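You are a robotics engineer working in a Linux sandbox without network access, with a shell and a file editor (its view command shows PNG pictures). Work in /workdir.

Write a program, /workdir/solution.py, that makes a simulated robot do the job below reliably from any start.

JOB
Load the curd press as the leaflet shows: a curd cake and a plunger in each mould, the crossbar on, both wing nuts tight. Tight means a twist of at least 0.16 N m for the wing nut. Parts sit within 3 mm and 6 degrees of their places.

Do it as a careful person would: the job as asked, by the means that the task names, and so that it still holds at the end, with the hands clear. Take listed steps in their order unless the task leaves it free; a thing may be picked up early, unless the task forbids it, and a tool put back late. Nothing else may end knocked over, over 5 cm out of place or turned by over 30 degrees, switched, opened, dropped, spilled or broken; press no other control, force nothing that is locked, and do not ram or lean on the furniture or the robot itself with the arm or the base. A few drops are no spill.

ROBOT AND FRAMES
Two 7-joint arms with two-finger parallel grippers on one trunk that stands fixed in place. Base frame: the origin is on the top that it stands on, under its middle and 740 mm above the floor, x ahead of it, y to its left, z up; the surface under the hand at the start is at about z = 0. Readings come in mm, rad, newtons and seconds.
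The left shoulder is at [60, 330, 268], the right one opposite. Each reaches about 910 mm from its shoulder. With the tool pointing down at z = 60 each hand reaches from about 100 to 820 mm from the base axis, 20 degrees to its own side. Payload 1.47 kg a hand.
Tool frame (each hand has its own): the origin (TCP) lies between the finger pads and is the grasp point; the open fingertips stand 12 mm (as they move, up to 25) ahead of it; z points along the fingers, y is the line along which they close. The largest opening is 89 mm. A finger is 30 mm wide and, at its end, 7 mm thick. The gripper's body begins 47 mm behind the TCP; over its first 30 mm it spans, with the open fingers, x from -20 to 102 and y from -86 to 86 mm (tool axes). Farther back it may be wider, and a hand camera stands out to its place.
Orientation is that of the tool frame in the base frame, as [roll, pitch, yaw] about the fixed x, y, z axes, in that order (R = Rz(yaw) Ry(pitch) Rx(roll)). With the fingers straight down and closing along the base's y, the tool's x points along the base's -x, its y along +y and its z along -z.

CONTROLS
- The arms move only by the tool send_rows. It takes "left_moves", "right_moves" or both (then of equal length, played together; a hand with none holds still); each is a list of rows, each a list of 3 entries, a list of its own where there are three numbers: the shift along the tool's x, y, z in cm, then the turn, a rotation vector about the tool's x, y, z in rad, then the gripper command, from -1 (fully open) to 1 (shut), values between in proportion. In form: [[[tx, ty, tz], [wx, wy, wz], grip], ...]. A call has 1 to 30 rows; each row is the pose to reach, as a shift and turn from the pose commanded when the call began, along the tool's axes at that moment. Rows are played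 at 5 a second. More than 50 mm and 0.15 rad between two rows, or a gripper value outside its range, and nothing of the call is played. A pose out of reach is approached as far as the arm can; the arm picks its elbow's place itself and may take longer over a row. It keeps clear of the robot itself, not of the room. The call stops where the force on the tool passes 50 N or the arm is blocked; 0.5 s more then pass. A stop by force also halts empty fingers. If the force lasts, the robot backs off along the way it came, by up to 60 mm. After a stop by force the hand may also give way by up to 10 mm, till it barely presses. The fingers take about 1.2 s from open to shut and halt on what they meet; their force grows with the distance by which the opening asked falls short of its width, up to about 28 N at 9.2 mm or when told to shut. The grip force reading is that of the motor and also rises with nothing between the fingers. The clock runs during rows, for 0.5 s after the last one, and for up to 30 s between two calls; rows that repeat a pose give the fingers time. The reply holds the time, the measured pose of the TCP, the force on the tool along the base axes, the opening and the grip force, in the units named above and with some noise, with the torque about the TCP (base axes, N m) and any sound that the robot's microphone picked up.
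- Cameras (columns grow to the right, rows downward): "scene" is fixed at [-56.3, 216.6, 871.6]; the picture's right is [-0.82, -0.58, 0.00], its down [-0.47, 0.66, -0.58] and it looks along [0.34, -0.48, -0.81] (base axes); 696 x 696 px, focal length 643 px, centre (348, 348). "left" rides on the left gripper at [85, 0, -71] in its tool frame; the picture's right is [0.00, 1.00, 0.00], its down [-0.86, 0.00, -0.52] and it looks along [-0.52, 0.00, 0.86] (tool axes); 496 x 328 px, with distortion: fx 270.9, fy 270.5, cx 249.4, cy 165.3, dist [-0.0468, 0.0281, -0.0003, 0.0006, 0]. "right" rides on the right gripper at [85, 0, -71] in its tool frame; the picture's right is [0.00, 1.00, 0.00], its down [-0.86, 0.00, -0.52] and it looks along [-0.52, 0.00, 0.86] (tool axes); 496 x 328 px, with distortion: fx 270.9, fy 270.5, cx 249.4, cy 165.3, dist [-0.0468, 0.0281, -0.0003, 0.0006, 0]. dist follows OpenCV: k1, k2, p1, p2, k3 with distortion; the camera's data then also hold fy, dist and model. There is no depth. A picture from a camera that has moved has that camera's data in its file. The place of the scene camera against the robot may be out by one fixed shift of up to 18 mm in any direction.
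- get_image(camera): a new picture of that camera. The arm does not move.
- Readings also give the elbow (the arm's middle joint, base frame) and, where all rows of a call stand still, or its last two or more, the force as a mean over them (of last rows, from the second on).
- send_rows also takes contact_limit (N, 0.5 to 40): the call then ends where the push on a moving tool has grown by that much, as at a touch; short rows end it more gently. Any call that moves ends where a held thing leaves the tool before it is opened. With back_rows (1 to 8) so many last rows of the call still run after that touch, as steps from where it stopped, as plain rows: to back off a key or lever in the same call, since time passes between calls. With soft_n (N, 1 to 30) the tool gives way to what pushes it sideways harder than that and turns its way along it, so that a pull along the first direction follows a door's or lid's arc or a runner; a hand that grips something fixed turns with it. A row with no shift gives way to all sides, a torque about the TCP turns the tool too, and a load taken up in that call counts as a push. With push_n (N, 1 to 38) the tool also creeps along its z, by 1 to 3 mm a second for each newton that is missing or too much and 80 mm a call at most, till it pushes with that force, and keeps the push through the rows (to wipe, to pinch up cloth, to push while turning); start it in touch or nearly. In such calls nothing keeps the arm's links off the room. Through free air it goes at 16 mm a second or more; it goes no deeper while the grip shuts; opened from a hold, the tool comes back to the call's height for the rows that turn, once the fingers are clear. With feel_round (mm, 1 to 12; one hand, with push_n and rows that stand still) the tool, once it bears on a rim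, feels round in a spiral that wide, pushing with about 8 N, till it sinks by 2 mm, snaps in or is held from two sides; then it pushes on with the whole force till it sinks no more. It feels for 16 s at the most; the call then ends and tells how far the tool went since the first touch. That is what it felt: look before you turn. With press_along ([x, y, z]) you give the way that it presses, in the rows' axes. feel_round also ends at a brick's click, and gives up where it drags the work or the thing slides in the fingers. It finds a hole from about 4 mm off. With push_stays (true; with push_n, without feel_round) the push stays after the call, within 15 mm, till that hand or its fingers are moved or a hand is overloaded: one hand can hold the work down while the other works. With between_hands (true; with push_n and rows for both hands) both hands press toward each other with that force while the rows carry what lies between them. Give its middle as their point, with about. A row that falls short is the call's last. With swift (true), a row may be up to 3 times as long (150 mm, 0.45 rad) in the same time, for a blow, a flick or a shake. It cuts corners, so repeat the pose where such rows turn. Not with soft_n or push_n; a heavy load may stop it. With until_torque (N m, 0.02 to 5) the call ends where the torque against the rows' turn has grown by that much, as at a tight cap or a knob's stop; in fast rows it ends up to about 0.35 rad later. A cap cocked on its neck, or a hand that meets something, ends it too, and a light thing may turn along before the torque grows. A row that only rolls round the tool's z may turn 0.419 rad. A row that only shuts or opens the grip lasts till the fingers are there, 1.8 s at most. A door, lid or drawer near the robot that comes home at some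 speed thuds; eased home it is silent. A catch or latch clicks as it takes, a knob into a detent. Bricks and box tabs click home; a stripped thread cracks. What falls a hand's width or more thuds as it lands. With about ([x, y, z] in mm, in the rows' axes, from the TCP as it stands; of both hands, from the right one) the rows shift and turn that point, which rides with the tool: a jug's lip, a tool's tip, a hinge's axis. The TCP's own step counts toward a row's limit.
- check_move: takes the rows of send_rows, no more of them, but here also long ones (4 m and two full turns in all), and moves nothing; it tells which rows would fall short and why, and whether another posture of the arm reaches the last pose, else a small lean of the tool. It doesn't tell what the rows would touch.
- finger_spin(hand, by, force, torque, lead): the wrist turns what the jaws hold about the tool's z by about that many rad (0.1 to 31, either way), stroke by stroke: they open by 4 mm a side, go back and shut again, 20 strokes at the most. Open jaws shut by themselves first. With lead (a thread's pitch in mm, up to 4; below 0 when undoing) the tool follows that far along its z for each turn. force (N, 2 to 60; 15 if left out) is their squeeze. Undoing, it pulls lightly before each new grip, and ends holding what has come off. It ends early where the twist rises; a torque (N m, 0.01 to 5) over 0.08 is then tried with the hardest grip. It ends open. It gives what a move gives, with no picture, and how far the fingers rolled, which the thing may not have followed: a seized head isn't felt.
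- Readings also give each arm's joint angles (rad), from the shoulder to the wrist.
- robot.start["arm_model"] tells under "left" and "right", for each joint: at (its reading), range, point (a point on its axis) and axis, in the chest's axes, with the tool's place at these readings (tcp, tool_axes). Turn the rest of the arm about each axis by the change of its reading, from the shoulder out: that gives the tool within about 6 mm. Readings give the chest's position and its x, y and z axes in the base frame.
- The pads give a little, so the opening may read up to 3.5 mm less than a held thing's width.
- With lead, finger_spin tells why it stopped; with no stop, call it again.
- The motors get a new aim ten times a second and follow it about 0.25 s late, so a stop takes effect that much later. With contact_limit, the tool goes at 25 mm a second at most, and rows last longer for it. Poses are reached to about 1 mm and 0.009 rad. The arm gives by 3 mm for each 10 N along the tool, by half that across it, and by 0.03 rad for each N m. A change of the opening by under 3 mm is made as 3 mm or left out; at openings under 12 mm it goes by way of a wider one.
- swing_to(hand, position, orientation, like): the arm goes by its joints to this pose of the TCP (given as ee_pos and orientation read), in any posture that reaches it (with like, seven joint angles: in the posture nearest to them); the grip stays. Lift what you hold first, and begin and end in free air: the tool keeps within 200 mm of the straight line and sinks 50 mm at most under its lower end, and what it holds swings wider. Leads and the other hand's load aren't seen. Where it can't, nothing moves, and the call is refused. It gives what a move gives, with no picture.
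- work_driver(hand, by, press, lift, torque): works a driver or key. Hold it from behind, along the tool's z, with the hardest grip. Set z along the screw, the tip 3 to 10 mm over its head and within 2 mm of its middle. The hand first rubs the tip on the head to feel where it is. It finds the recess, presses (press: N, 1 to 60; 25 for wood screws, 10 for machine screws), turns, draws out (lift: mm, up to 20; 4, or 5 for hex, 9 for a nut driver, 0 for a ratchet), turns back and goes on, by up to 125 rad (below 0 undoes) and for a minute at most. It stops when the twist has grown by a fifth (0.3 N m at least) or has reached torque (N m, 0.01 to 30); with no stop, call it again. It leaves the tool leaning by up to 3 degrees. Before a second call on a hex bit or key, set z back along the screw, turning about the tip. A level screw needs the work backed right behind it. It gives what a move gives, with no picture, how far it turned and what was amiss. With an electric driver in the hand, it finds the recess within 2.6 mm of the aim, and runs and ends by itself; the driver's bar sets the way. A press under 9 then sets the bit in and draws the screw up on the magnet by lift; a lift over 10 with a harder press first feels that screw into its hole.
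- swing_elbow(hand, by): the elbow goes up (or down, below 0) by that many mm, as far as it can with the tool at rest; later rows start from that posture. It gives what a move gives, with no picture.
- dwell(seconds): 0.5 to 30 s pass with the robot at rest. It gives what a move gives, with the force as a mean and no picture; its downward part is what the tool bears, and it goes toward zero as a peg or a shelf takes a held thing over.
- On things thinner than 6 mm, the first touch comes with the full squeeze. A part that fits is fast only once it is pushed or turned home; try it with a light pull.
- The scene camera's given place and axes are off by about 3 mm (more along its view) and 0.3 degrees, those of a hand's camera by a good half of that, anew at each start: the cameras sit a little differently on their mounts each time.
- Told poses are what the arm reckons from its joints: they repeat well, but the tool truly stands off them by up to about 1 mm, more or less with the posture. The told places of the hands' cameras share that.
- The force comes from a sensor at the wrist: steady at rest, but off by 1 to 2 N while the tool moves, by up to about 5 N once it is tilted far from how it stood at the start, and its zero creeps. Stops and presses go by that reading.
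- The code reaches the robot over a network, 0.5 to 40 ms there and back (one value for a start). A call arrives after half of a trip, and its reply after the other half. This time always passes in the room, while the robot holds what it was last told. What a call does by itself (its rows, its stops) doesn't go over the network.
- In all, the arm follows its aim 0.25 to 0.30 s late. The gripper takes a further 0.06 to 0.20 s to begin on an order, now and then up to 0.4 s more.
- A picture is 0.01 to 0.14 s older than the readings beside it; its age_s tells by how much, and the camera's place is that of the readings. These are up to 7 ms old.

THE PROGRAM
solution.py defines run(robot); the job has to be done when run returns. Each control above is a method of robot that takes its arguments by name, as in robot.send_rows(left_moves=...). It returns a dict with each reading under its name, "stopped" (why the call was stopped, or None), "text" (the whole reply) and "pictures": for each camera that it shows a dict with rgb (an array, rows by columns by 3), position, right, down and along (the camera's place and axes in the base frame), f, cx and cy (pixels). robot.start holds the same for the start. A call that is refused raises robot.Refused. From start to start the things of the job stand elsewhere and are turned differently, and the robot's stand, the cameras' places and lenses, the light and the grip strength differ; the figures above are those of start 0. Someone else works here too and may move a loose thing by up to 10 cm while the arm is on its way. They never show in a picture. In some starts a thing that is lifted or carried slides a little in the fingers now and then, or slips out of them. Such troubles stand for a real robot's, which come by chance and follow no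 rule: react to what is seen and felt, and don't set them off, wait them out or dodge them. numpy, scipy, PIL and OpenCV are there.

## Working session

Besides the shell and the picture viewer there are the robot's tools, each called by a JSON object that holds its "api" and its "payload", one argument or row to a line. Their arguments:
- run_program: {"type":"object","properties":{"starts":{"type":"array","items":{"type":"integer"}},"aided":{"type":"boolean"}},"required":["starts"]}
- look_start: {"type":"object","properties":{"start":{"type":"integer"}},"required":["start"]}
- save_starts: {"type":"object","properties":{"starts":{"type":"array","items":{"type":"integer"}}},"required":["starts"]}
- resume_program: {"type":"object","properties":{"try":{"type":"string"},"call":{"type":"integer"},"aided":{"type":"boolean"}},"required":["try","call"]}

Start 0 reads:
clock: 0.0
left_ee_pos: [461.0, -39.5, 227.3]
left_orientation: [-3.141, 0.0, 3.14]
left_contact_force: [0.0, 0.0, 0.0]
left_moment: [0.0, 0.0, 0.0]
left_gripper_width: 88.8
left_finger_force: 0.1
left_joint angles: [0.618, 0.255, 0.143, 1.724, -0.04, 1.164, -2.372]
left_elbow: [157.0, 252.2, 538.0]
right_ee_pos: [364.5, -552.5, 357.6]
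right_orientation: [-3.141, 0.0, 3.141]
right_contact_force: [0.0, 0.0, 0.0]
right_moment: [0.0, 0.0, 0.0]
right_gripper_width: 88.8
right_finger_force: 0.1
right_joint angles: [-0.885, -0.346, 0.206, 2.007, 0.07, 1.473, 2.445]
right_elbow: [36.1, -284.0, 561.1]
chest position: [-0.2, 0.1, 268.1]
chest axes: [[1.0, -0.0002, 0.0], [0.0002, 1.0, 0.0], [0.0, 0.0, 1.0]]
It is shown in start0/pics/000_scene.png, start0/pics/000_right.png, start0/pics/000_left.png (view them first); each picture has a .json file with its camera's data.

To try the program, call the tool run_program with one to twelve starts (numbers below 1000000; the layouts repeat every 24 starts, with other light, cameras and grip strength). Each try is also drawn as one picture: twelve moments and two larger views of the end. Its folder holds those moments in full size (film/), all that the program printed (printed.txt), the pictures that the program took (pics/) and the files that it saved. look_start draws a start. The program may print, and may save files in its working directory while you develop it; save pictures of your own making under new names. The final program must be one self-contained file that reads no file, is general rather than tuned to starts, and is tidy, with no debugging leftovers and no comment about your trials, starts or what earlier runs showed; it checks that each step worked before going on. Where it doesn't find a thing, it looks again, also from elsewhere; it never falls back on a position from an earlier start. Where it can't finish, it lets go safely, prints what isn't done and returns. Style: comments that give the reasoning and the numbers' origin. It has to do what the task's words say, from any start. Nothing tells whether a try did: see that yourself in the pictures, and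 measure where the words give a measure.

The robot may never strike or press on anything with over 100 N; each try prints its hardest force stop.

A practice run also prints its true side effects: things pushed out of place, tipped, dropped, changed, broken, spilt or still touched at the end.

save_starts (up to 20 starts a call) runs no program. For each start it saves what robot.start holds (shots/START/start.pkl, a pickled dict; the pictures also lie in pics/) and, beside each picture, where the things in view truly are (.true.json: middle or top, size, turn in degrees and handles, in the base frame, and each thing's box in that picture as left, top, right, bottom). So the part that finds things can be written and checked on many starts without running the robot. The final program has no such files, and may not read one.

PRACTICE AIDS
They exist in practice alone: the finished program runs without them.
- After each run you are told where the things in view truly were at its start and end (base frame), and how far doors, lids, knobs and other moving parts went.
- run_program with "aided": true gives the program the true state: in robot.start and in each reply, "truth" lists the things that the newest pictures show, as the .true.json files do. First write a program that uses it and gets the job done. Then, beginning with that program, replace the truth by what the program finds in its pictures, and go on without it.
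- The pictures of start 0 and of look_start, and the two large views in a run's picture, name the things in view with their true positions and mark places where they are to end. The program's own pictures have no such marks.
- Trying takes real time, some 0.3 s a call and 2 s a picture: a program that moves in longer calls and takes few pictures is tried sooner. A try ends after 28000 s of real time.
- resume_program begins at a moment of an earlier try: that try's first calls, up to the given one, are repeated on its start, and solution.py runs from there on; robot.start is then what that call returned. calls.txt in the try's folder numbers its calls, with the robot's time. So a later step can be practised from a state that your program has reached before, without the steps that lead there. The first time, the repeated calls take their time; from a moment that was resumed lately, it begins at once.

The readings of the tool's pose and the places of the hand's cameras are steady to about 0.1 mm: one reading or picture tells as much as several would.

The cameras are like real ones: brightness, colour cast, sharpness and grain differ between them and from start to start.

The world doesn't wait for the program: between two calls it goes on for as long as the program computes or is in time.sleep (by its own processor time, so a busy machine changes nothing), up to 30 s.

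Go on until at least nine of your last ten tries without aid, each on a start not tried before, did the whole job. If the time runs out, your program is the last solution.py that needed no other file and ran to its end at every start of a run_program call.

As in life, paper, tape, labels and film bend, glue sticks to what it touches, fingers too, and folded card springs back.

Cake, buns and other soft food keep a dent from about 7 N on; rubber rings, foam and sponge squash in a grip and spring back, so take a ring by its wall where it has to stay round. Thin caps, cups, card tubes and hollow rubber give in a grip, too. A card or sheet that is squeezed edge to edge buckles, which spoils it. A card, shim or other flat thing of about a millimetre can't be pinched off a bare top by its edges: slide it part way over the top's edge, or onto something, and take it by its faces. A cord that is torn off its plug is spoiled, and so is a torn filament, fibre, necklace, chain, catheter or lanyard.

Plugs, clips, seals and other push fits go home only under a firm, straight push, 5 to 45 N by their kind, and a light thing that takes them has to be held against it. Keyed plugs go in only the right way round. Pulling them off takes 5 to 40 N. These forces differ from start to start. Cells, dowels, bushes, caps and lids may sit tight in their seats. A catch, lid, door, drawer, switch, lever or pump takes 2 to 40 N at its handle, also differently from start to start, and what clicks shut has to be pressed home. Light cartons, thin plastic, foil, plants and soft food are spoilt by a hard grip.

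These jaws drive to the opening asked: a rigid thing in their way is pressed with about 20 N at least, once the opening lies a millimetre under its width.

```bash
cd /workdir; ls -laR . | head -50; for f in start0/pics/*.json; do echo $f; cat $f; echo; done; nproc; free -g; python3 -c "import cv2, scipy, numpy; print(cv2.__version__, scipy.__version__, numpy.__version__)"
```

```text
.:
total 16
drwxr-xr-x  4 agent agent 4096 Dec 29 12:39 .
drwxr-xr-x 22 root  root  4096 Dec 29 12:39 ..
drwxr-xr-x  2 agent agent 4096 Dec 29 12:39 pics
drwxr-xr-x  3 agent agent 4096 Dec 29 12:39 start0

./pics:
total 8
drwxr-xr-x 2 agent agent 4096 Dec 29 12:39 .
drwxr-xr-x 4 agent agent 4096 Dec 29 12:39 ..

./start0:
total 12
drwxr-xr-x 3 agent agent 4096 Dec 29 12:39 .
drwxr-xr-x 4 agent agent 4096 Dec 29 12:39 ..
drwxr-xr-x 2 agent agent 4096 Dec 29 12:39 pics

./start0/pics:
total 1212
drwxr-xr-x 2 agent agent   4096 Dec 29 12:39 .
drwxr-xr-x 3 agent agent   4096 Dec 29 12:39 ..
-rw-r--r-- 1 agent agent    268 Jan  1  1970 000_left.json
-rw-r--r-- 1 agent agent 221631 Jan  1  1970 000_left.png
-rw-r--r-- 1 agent agent    272 Jan  1  1970 000_right.json
-rw-r--r-- 1 agent agent 242439 Jan  1  1970 000_right.png
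-rw-r--r-- 1 agent agent    196 Jan  1  1970 000_scene.json
-rw-r--r-- 1 agent agent 745748 Jan  1  1970 000_scene.png
start0/pics/000_left.json
{"position": [375.7, -39.6, 298.7], "right": [0.0026, 1.0, 0.0016], "down": [0.8556, -0.003, 0.5175], "along": [0.5175, -0.0, -0.8556], "f": 270.9, "cx": 249.4, "cy": 165.3, "fy": 270.5, "dist": [-0.0468, 0.0281, -0.0003, 0.0006, 0], "model": "radial", "age_s": 0.093}
start0/pics/000_right.json
{"position": [281.0, -552.2, 428.3], "right": [0.0009, 1.0, 0.0016], "down": [0.8559, -0.0017, 0.5171], "along": [0.5171, 0.0009, -0.8559], "f": 270.9, "cx": 249.4, "cy": 165.3, "fy": 270.5, "dist": [-0.0468, 0.0281, -0.0003, 0.0006, 0], "model": "radial", "age_s": 0.123}
start0/pics/000_scene.json
{"position": [-56.3, 216.6, 871.6], "right": [-0.8173, -0.5762, 0.0], "down": [-0.4683, 0.6641, -0.5828], "along": [0.3358, -0.4763, -0.8126], "f": 643.2, "cx": 348.0, "cy": 348.0, "age_s": 0.101}
2
               total        used        free      shared  buff/cache   available
Mem:               3           0           3           0           0           3
Swap:              0           0           0
4.12.0 1.16.1 2.3.5
```

View /workdir/start0/pics/000_scene.png

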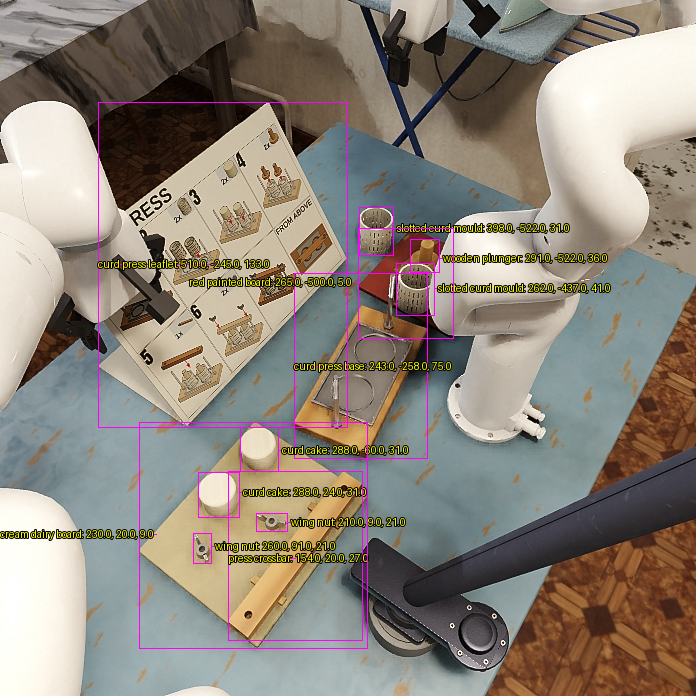

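View /workdir/start0/pics/000_right.png

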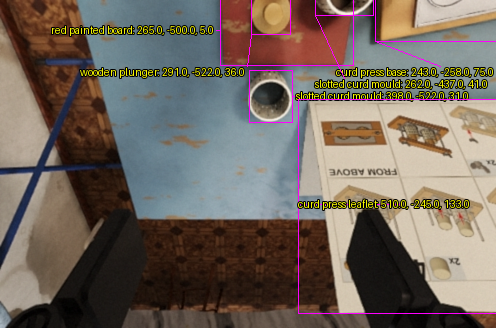

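View /workdir/start0/pics/000_left.png

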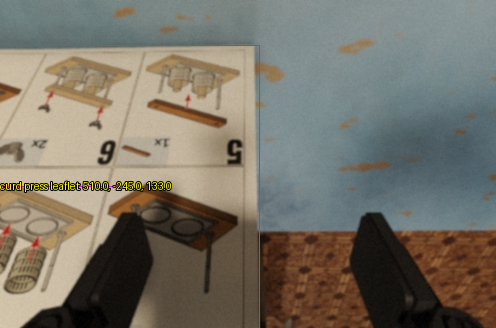

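{"api": "save_starts", "payload": {
  "starts": [0,1,2,3,4,5,6,7,8,9,10,11,12,13,14,15,16,17,18,19]
}}

```text
shots/0: start.pkl, pics/000_scene.true.json, pics/000_right.true.json, pics/000_left.true.json
shots/1: start.pkl, pics/000_scene.true.json, pics/000_right.true.json, pics/000_left.true.json
shots/2: start.pkl, pics/000_scene.true.json, pics/000_right.true.json, pics/000_left.true.json
shots/3: start.pkl, pics/000_scene.true.json, pics/000_right.true.json, pics/000_left.true.json
shots/4: start.pkl, pics/000_scene.true.json, pics/000_right.true.json, pics/000_left.true.json
shots/5: start.pkl, pics/000_scene.true.json, pics/000_right.true.json, pics/000_left.true.json
shots/6: start.pkl, pics/000_scene.true.json, pics/000_right.true.json, pics/000_left.true.json
shots/7: start.pkl, pics/000_scene.true.json, pics/000_right.true.json, pics/000_left.true.json
shots/8: start.pkl, pics/000_scene.true.json, pics/000_right.true.json, pics/000_left.true.json
shots/9: start.pkl, pics/000_scene.true.json, pics/000_right.true.json, pics/000_left.true.json
shots/10: start.pkl, pics/000_scene.true.json, pics/000_right.true.json, pics/000_left.true.json
shots/11: start.pkl, pics/000_scene.true.json, pics/000_right.true.json, pics/000_left.true.json
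shots/12: start.pkl, pics/000_scene.true.json, pics/000_right.true.json, pics/000_left.true.json
shots/13: start.pkl, pics/000_scene.true.json, pics/000_right.true.json, pics/000_left.true.json
shots/14: start.pkl, pics/000_scene.true.json, pics/000_right.true.json, pics/000_left.true.json
start 15: the simulator could not run this start; take another
shots/16: start.pkl, pics/000_scene.true.json, pics/000_right.true.json, pics/000_left.true.json
shots/17: start.pkl, pics/000_scene.true.json, pics/000_right.true.json, pics/000_left.true.json
shots/18: start.pkl, pics/000_scene.true.json, pics/000_right.true.json, pics/000_left.true.json
shots/19: start.pkl, pics/000_scene.true.json, pics/000_right.true.json, pics/000_left.true.json
```

{"api": "save_starts", "payload": {
  "starts": [20,21,22,23]
}}

```text
shots/20: start.pkl, pics/000_scene.true.json, pics/000_right.true.json, pics/000_left.true.json
shots/21: start.pkl, pics/000_scene.true.json, pics/000_right.true.json, pics/000_left.true.json
shots/22: start.pkl, pics/000_scene.true.json, pics/000_right.true.json, pics/000_left.true.json
shots/23: start.pkl, pics/000_scene.true.json, pics/000_right.true.json, pics/000_left.true.json
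```

```bash
cd /workdir; ls -R shots/0; cat shots/0/pics/000_scene.true.json; echo; cat shots/0/pics/000_right.true.json; python3 -c "
import pickle
d=pickle.load(open('shots/0/start.pkl','rb'))
for k,v in d.items():
    if k=='pictures':
        for c,p in v.items(): print(c,{a:(b if a!='rgb' else b.shape) for a,b in p.items()})
    else: print(k,repr(v))
"
```

```text
shots/0:
pics
start.pkl

shots/0/pics:
000_left.json
000_left.png
000_left.true.json
000_right.json
000_right.png
000_right.true.json
000_scene.json
000_scene.png
000_scene.true.json
{"time_s": 0.0, "things": [{"name": "curd press base", "centre": [243.0, -258.0, 75.0], "size": [250.0, 120.0, 150.0], "yaw": -79.0, "tilt": 0, "foot_top_z": [0.0, 150.0], "box": [294, 273, 427, 458]}, {"name": "slotted curd mould", "centre": [262.0, -437.0, 41.0], "size": [60.0, 60.0, 62.0], "yaw": -94.0, "tilt": 0, "foot_top_z": [10.0, 72.0], "box": [396, 263, 434, 315]}, {"name": "curd cake", "centre": [288.0, -60.0, 31.0], "size": [50.0, 50.0, 42.0], "yaw": 180.0, "tilt": 0, "foot_top_z": [10.0, 52.0], "box": [240, 427, 278, 471]}, {"name": "slotted curd mould", "centre": [398.0, -522.0, 31.0], "size": [60.0, 60.0, 62.0], "yaw": 76.0, "tilt": 0, "foot_top_z": [0.0, 62.0], "box": [359, 207, 393, 255]}, {"name": "curd cake", "centre": [288.0, 24.0, 31.0], "size": [50.0, 50.0, 42.0], "yaw": 180.0, "tilt": 0, "foot_top_z": [10.0, 52.0], "box": [198, 472, 239, 517]}, {"name": "wooden plunger", "centre": [291.0, -522.0, 36.0], "size": [52.0, 51.0, 52.0], "yaw": 170.0, "tilt": 0, "foot_top_z": [10.0, 62.0], "box": [410, 239, 439, 272]}, {"name": "press crossbar", "centre": [154.0, 20.0, 27.0], "size": [240.0, 32.0, 18.0], "yaw": -90.0, "tilt": 0, "foot_top_z": [18.0, 36.0], "box": [228, 471, 362, 640]}, {"name": "wing nut", "centre":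 [260.0, 91.0, 21.0], "size": [42.0, 19.0, 21.0], "yaw": 156.0, "tilt": 0, "foot_top_z": [10.0, 31.0], "box": [193, 533, 211, 563]}, {"name": "wing nut", "centre": [210.0, 9.0, 21.0], "size": [42.0, 19.0, 21.0], "yaw": -160.0, "tilt": 0, "foot_top_z": [10.0, 31.0], "box": [256, 513, 287, 531]}, {"name": "curd press leaflet", "centre": [510.0, -245.0, 133.0], "size": [420.0, 193.0, 265.0], "yaw": -89.0, "tilt": 0, "foot_top_z": [0.0, 265.0], "box": [98, 102, 347, 427]}, {"name": "cream dairy board", "centre": [230.0, 20.0, 9.0], "size": [205.0, 240.0, 18.0], "yaw": 180.0, "tilt": 0, "foot_top_z": [0.0, 18.0], "box": [139, 422, 367, 648]}, {"name": "red painted board", "centre": [265.0, -500.0, 5.0], "size": [190.0, 180.0, 10.0], "yaw": 0.0, "tilt": 0, "foot_top_z": [0.0, 10.0], "box": [358, 228, 453, 338]}]}
{"time_s": 0.0, "things": [{"name": "curd press base", "centre": [243.0, -258.0, 75.0], "size": [250.0, 120.0, 150.0], "yaw": -79.0, "tilt": 0, "foot_top_z": [0.0, 150.0], "box": [375, -2, 505, 41]}, {"name": "slotted curd mould", "centre": [262.0, -437.0, 41.0], "size": [60.0, 60.0, 62.0], "yaw": -94.0, "tilt": 0, "foot_top_z": [10.0, 72.0], "box": [315, -1, 373, 15]}, {"name": "curd cake", "centre": [288.0, -60.0, 31.0], "size": [50.0, 50.0, 42.0], "yaw": 180.0, "tilt": 0, "foot_top_z": [10.0, 52.0]}, {"name": "slotted curd mould", "centre": [398.0, -522.0, 31.0], "size": [60.0, 60.0, 62.0], "yaw": 76.0, "tilt": 0, "foot_top_z": [0.0, 62.0], "box": [249, 70, 292, 122]}, {"name": "curd cake", "centre": [288.0, 24.0, 31.0], "size": [50.0, 50.0, 42.0], "yaw": 180.0, "tilt": 0, "foot_top_z": [10.0, 52.0]}, {"name": "wooden plunger", "centre": [291.0, -522.0, 36.0], "size": [52.0, 51.0, 52.0], "yaw": 170.0, "tilt": 0, "foot_top_z": [10.0, 62.0], "box": [251, -1, 290, 34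]}, {"name": "press crossbar", "centre": [154.0, 20.0, 27.0], "size": [240.0, 32.0, 18.0], "yaw": -90.0, "tilt": 0, "foot_top_z": [18.0, 36.0]}, {"name": "wing nut", "centre": [260.0, 91.0, 21.0], "size": [42.0, 19.0, 21.0], "yaw": 156.0, "tilt": 0, "foot_top_z": [10.0, 31.0]}, {"name": "wing nut", "centre": [210.0, 9.0, 21.0], "size": [42.0, 19.0, 21.0], "yaw": -160.0, "tilt": 0, "foot_top_z": [10.0, 31.0]}, {"name": "curd press leaflet", "centre": [510.0, -245.0, 133.0], "size": [420.0, 193.0, 265.0], "yaw": -89.0, "tilt": 0, "foot_top_z": [0.0, 265.0], "box": [298, 99, 504, 313]}, {"name": "cream dairy board", "centre": [230.0, 20.0, 9.0], "size": [205.0, 240.0, 18.0], "yaw": 180.0, "tilt": 0, "foot_top_z": [0.0, 18.0]}, {"name": "red painted board", "centre": [265.0, -500.0, 5.0], "size": [190.0, 180.0, 10.0], "yaw": 0.0, "tilt": 0, "foot_top_z": [0.0, 10.0], "box": [220, -1, 353, 65]}]}stopped None
text 'clock: 0.0\nleft_ee_pos: [461.0, -39.5, 227.3]\nleft_orientation: [-3.141, 0.0, 3.14]\nleft_contact_force: [0.0, 0.0, 0.0]\nleft_moment: [0.0, 0.0, 0.0]\nleft_gripper_width: 88.8\nleft_finger_force: 0.1\nleft_joint angles: [0.618, 0.255, 0.143, 1.724, -0.04, 1.164, -2.372]\nleft_elbow: [157.0, 252.2, 538.0]\nright_ee_pos: [364.5, -552.5, 357.6]\nright_orientation: [-3.141, 0.0, 3.141]\nright_contact_force: [0.0, 0.0, 0.0]\nright_moment: [0.0, 0.0, 0.0]\nright_gripper_width: 88.8\nright_finger_force: 0.1\nright_joint angles: [-0.885, -0.346, 0.206, 2.007, 0.07, 1.473, 2.445]\nright_elbow: [36.1, -284.0, 561.1]\nchest position: [-0.2, 0.1, 268.1]\nchest axes: [[1.0, -0.0002, 0.0], [0.0002, 1.0, 0.0], [0.0, 0.0, 1.0]]'
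clock 0.0
left_ee_pos [461.0, -39.5, 227.3]
left_orientation [-3.141, 0.0, 3.14]
left_contact_force [0.0, 0.0, 0.0]
left_moment [0.0, 0.0, 0.0]
left_gripper_width 88.8
left_finger_force 0.1
left_joint angles [0.618, 0.255, 0.143, 1.724, -0.04, 1.164, -2.372]
left_elbow [157.0, 252.2, 538.0]
right_ee_pos [364.5, -552.5, 357.6]
right_orientation [-3.141, 0.0, 3.141]
right_contact_force [0.0, 0.0, 0.0]
right_moment [0.0, 0.0, 0.0]
right_gripper_width 88.8
right_finger_force 0.1
right_joint angles [-0.885, -0.346, 0.206, 2.007, 0.07, 1.473, 2.445]
right_elbow [36.1, -284.0, 561.1]
chest position [-0.2, 0.1, 268.1]
chest axes [[1.0, -0.0002, 0.0], [0.0002, 1.0, 0.0], [0.0, 0.0, 1.0]]
scene {'position': array([-56.3, 216.6, 871.6]), 'right': array([-0.8173, -0.5762,  0.    ]), 'down': array([-0.4683,  0.6641, -0.5828]), 'along': array([ 0.3358, -0.4763, -0.8126]), 'f': 643.2, 'cx': 348.0, 'cy': 348.0, 'age_s': 0.101, 'rgb': (696, 696, 3)}
right {'position': array([ 281. , -552.2,  428.3]), 'right': array([9.0e-04, 1.0e+00, 1.6e-03]), 'down': array([ 0.8559, -0.0017,  0.5171]), 'along': array([ 0.5171,  0.0009, -0.8559]), 'f': 270.9, 'cx': 249.4, 'cy': 165.3, 'fy': 270.5, 'dist': array([-0.0468,  0.0281, -0.0003,  0.0006,  0.    ]), 'model': 'radial', 'age_s': 0.123, 'rgb': (328, 496, 3)}
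left {'position': array([375.7, -39.6, 298.7]), 'right': array([0.0026, 1.    , 0.0016]), 'down': array([ 0.8556, -0.003 ,  0.5175]), 'along': array([ 0.5175, -0.    , -0.8556]), 'f': 270.9, 'cx': 249.4, 'cy': 165.3, 'fy': 270.5, 'dist': array([-0.0468,  0.0281, -0.0003,  0.0006,  0.    ]), 'model': 'radial', 'age_s': 0.093, 'rgb': (328, 496, 3)}
arm_model {'left': {'at': [0.61785, 0.25499, 0.14294, 1.72508, -0.03979, 1.16431, -2.3719], 'range': [[-3.05433, 3.05433], [-2.02458, 2.05949], [-3.05433, 3.05433], [-0.05236, 3.15905], [-3.05433, 3.05433], [-1.65806, 3.10669], [-3.05433, 3.05433]], 'point': [[60.0, 330.0, 0.0], [60.0, 330.0, 0.0], [120.2, 287.2, 283.6], [156.9, 252.0, 270.5], [406.4, 13.4, 206.2], [406.4, 13.4, 206.2], [460.9, -39.5, 109.2]], 'axis': [[0.0, 0.0, -1.0], [0.5792, 0.8152, 0.0], [-0.2056, 0.1461, -0.9677], [0.6857, 0.727, -0.0359], [-0.6583, 0.6405, 0.3954], [0.6975, 0.7166, 0.0006], [-0.0004, -0.0005, 1.0]], 'slides': [False, False, False, False, False, False, False], 'tcp': [461.0, -39.5, -40.6], 'tool_axes': [[-1.0, 0.0023, -0.0004], [0.0023, 1.0, 0.0005], [0.0004, 0.0005, -1.0]]}, 'right': {'at': [-0.88418, -0.3454, 0.20508, 2.008, 0.06929, 1.47306, 2.44433], 'range': [[-3.05433, 3.05433], [-2.02458, 2.05949], [-3.05433, 3.05433], [-0.05236, 3.15905], [-3.05433, 3.05433], [-1.65806, 3.10669], [-3.05433, 3.05433]], 'point': [[60.0, -330.0, 0.0], [60.0, -330.0, 0.0], [-2.9, -253.3, 275.7], [36.0, -283.9, 293.1], [306.5, -503.6, 336.5], [306.5, -503.6, 336.5], [364.7, -552.4, 239.4]], 'axis': [[0.0, 0.0, 1.0], [0.7734, 0.6339, 0.0], [-0.2146, 0.2618, 0.941], [0.6357, 0.7689, -0.0689], [0.7626, -0.6393, -0.0981], [0.6424, 0.7663, 0.0], [-0.0004, 0.0003, -1.0]], 'slides': [False, False, False, False, False, False, False], 'tcp': [364.7, -552.4, 89.6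], 'tool_axes': [[-1.0, 0.0005, 0.0004], [0.0005, 1.0, 0.0003], [-0.0004, 0.0003, -1.0]]}}
```

```bash
cd /workdir; mkdir -p w; python3 -c "
from PIL import Image, ImageDraw
import os
ids=[i for i in range(24) if os.path.exists(f'shots/{i}')]
for k in range(0,len(ids),6):
    im=Image.new('RGB',(696*3,696*2))
    for j,i in enumerate(ids[k:k+6]):
        a=Image.open(f'shots/{i}/pics/000_scene.png').convert('RGB')
        ImageDraw.Draw(a).text((5,5),str(i),fill=(255,255,0),font_size=30)
        im.paste(a,(696*(j%3),696*(j//3)))
    im.save(f'w/m{k//6}.png')
"
```

```text
(no output)
```

View /workdir/w/m0.png

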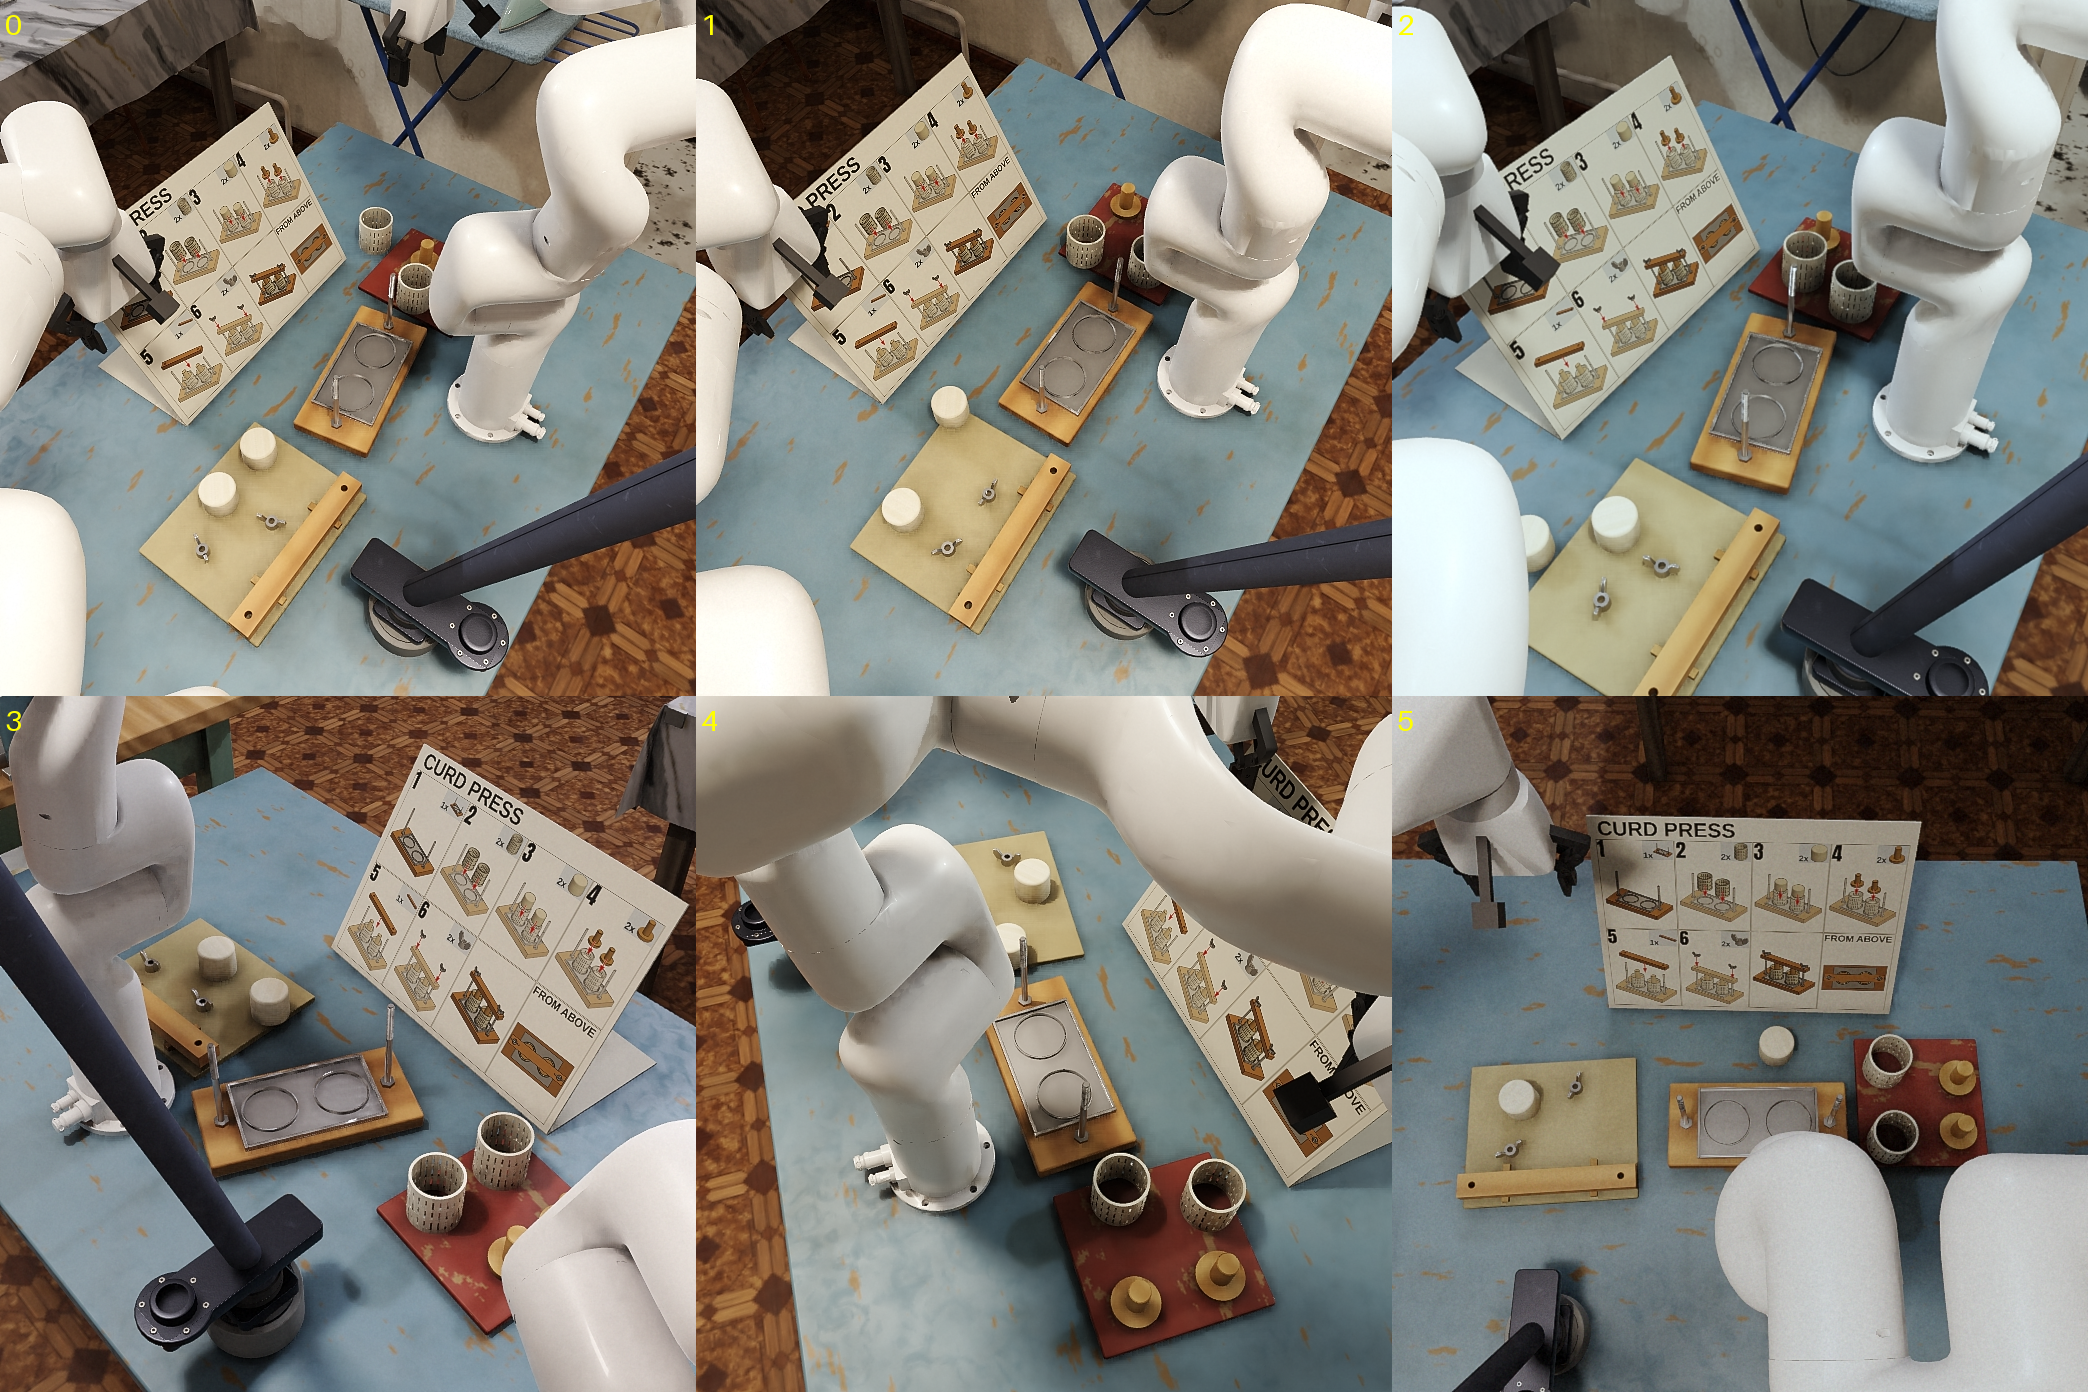

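View /workdir/w/m1.png

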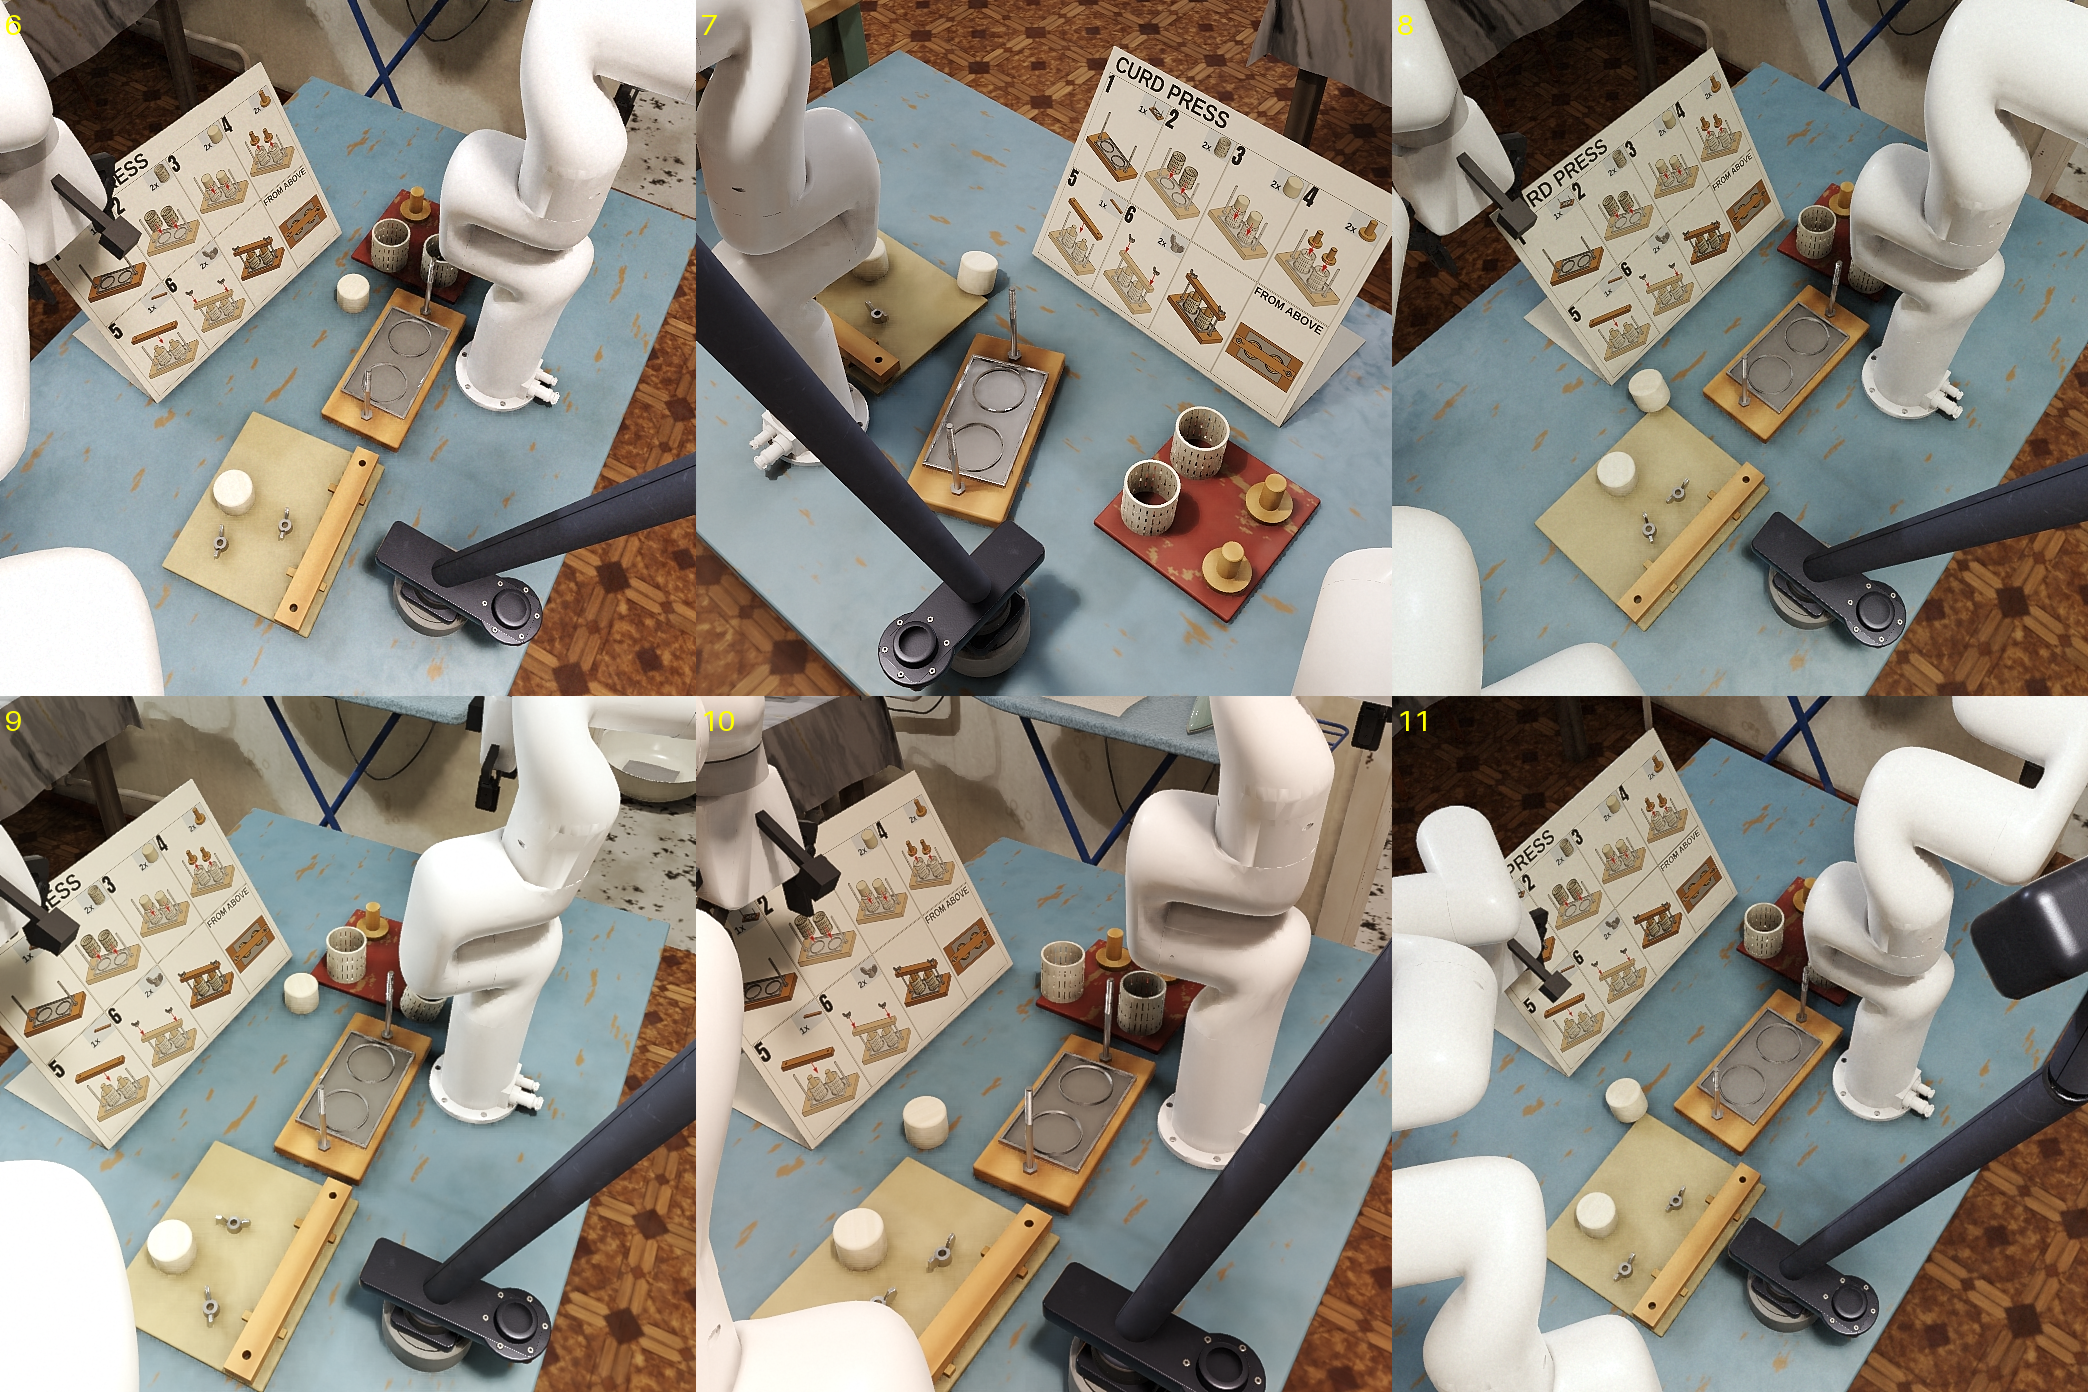

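View /workdir/w/m2.png

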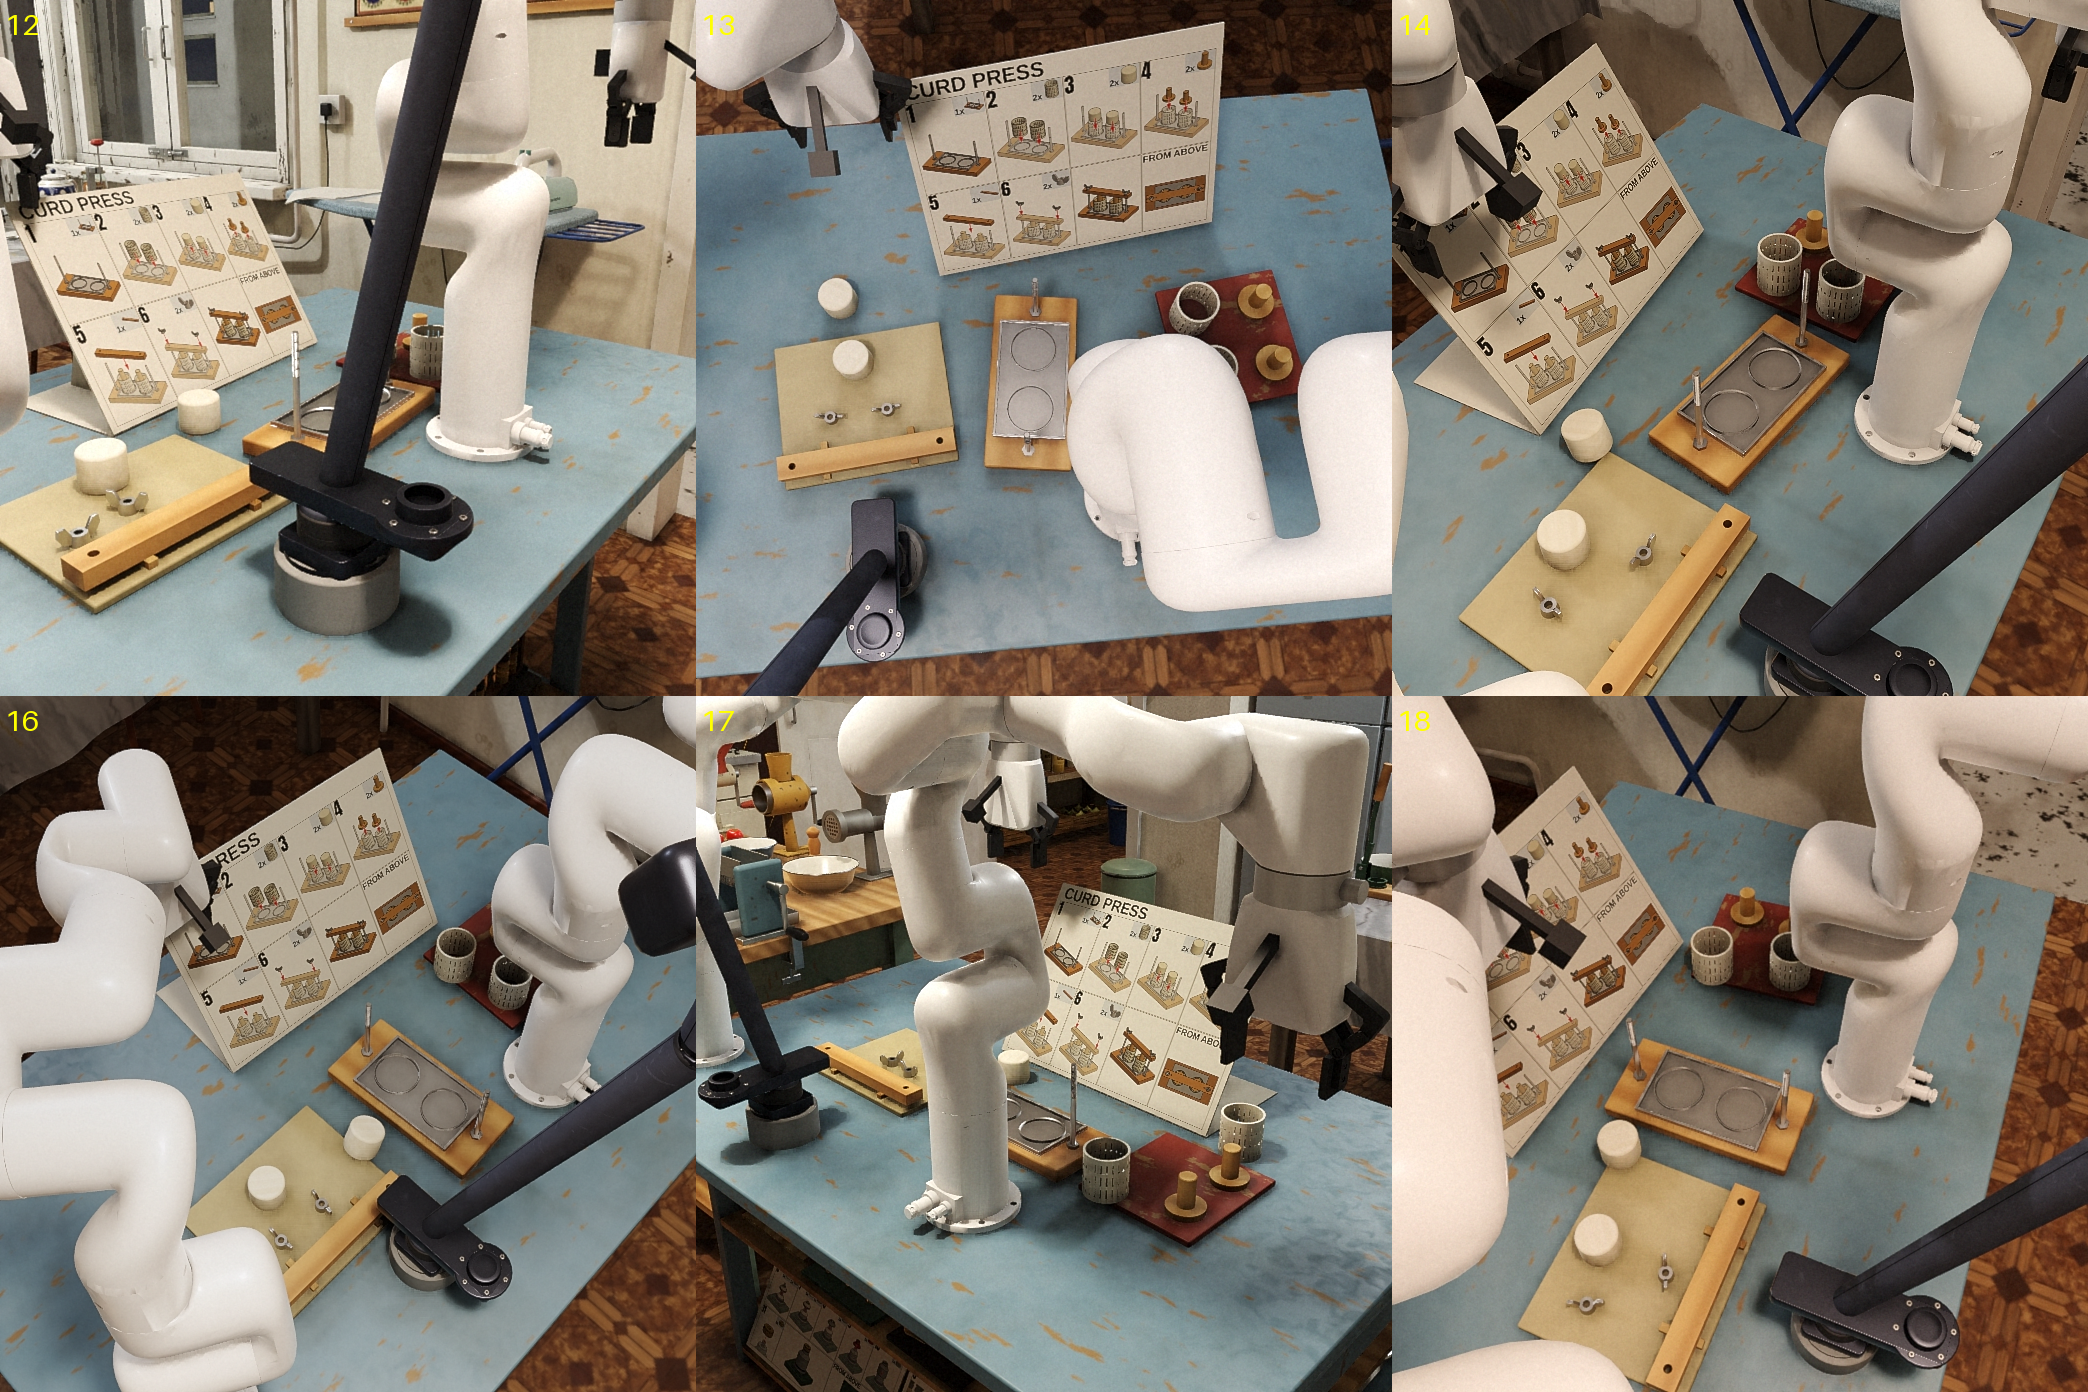

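```bash
cd /workdir; python3 -c "
import json,os,pickle
import numpy as np
for i in range(24):
    if not os.path.exists(f'shots/{i}'): continue
    d=pickle.load(open(f'shots/{i}/start.pkl','rb'))
    t=json.load(open(f'shots/{i}/pics/000_scene.true.json'))['things']
    print(i,'L',d['left_ee_pos'],'R',d['right_ee_pos'],'cam',d['pictures']['scene']['position'], d['pictures']['left']['f'])
    s=''
    for x in t:
        s+=' %s(%d,%d,%d|%d%s)'%(x['name'].split()[-1][:5],*x['centre'],x['yaw'],'' if not x['tilt'] else ' T%d'%x['tilt'])
    print('  ',s)
"
```

```text
0 L [461.0, -39.5, 227.3] R [364.5, -552.5, 357.6] cam [-56.3 216.6 871.6] 270.9
    base(243,-258,75|-79) mould(262,-437,41|-94) cake(288,-60,31|180) mould(398,-522,31|76) cake(288,24,31|180) plung(291,-522,36|170) cross(154,20,27|-90) nut(260,91,21|156) nut(210,9,21|-160) leafl(510,-245,133|-89) board(230,20,9|180) board(265,-500,5|0)
1 L [490.1, -28.8, 253.2] R [68.4, -730.7, 300.6] cam [  3.5 182.7 930.6] 270.9
    base(225,-255,75|-90) mould(218,-450,41|0) cake(332,-84,31|167) plung(218,-548,36|0) mould(321,-429,41|-97) cake(295,68,31|48) plung(312,-548,36|0) cross(157,17,27|-89) nut(221,74,21|-122) nut(218,-13,21|-89) leafl(516,-255,133|-92) board(233,19,9|-179) board(265,-500,5|0)
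2 L [459.5, -56.1, 255.6] R [68.6, -731.1, 338.1] cam [-42.1 294.7 842.4] 270.9
    base(239,-255,75|-77) mould(218,-450,41|0) cake(362,56,21|-26) plung(218,-548,36|0) mould(302,-468,41|124) cake(290,-7,31|94) plung(312,-548,36|0) cross(154,20,27|-90) nut(257,67,21|114) nut(224,4,21|13) leafl(502,-294,133|-95) board(230,20,9|-180)
3 L [68.2, 730.5, 327.3] R [665.2, -330.2, 215.9] cam [-252.1 -410.1  870.9] 270.9Traceback (most recent call last):
  File "<string>", line 11, in <module>
    s+=' %s(%d,%d,%d|%d%s)'%(x['name'].split()[-1][:5],*x['centre'],x['yaw'],'' if not x['tilt'] else ' T%d'%x['tilt'])
                                                                    ~^^^^^^^
KeyError: 'yaw'
```

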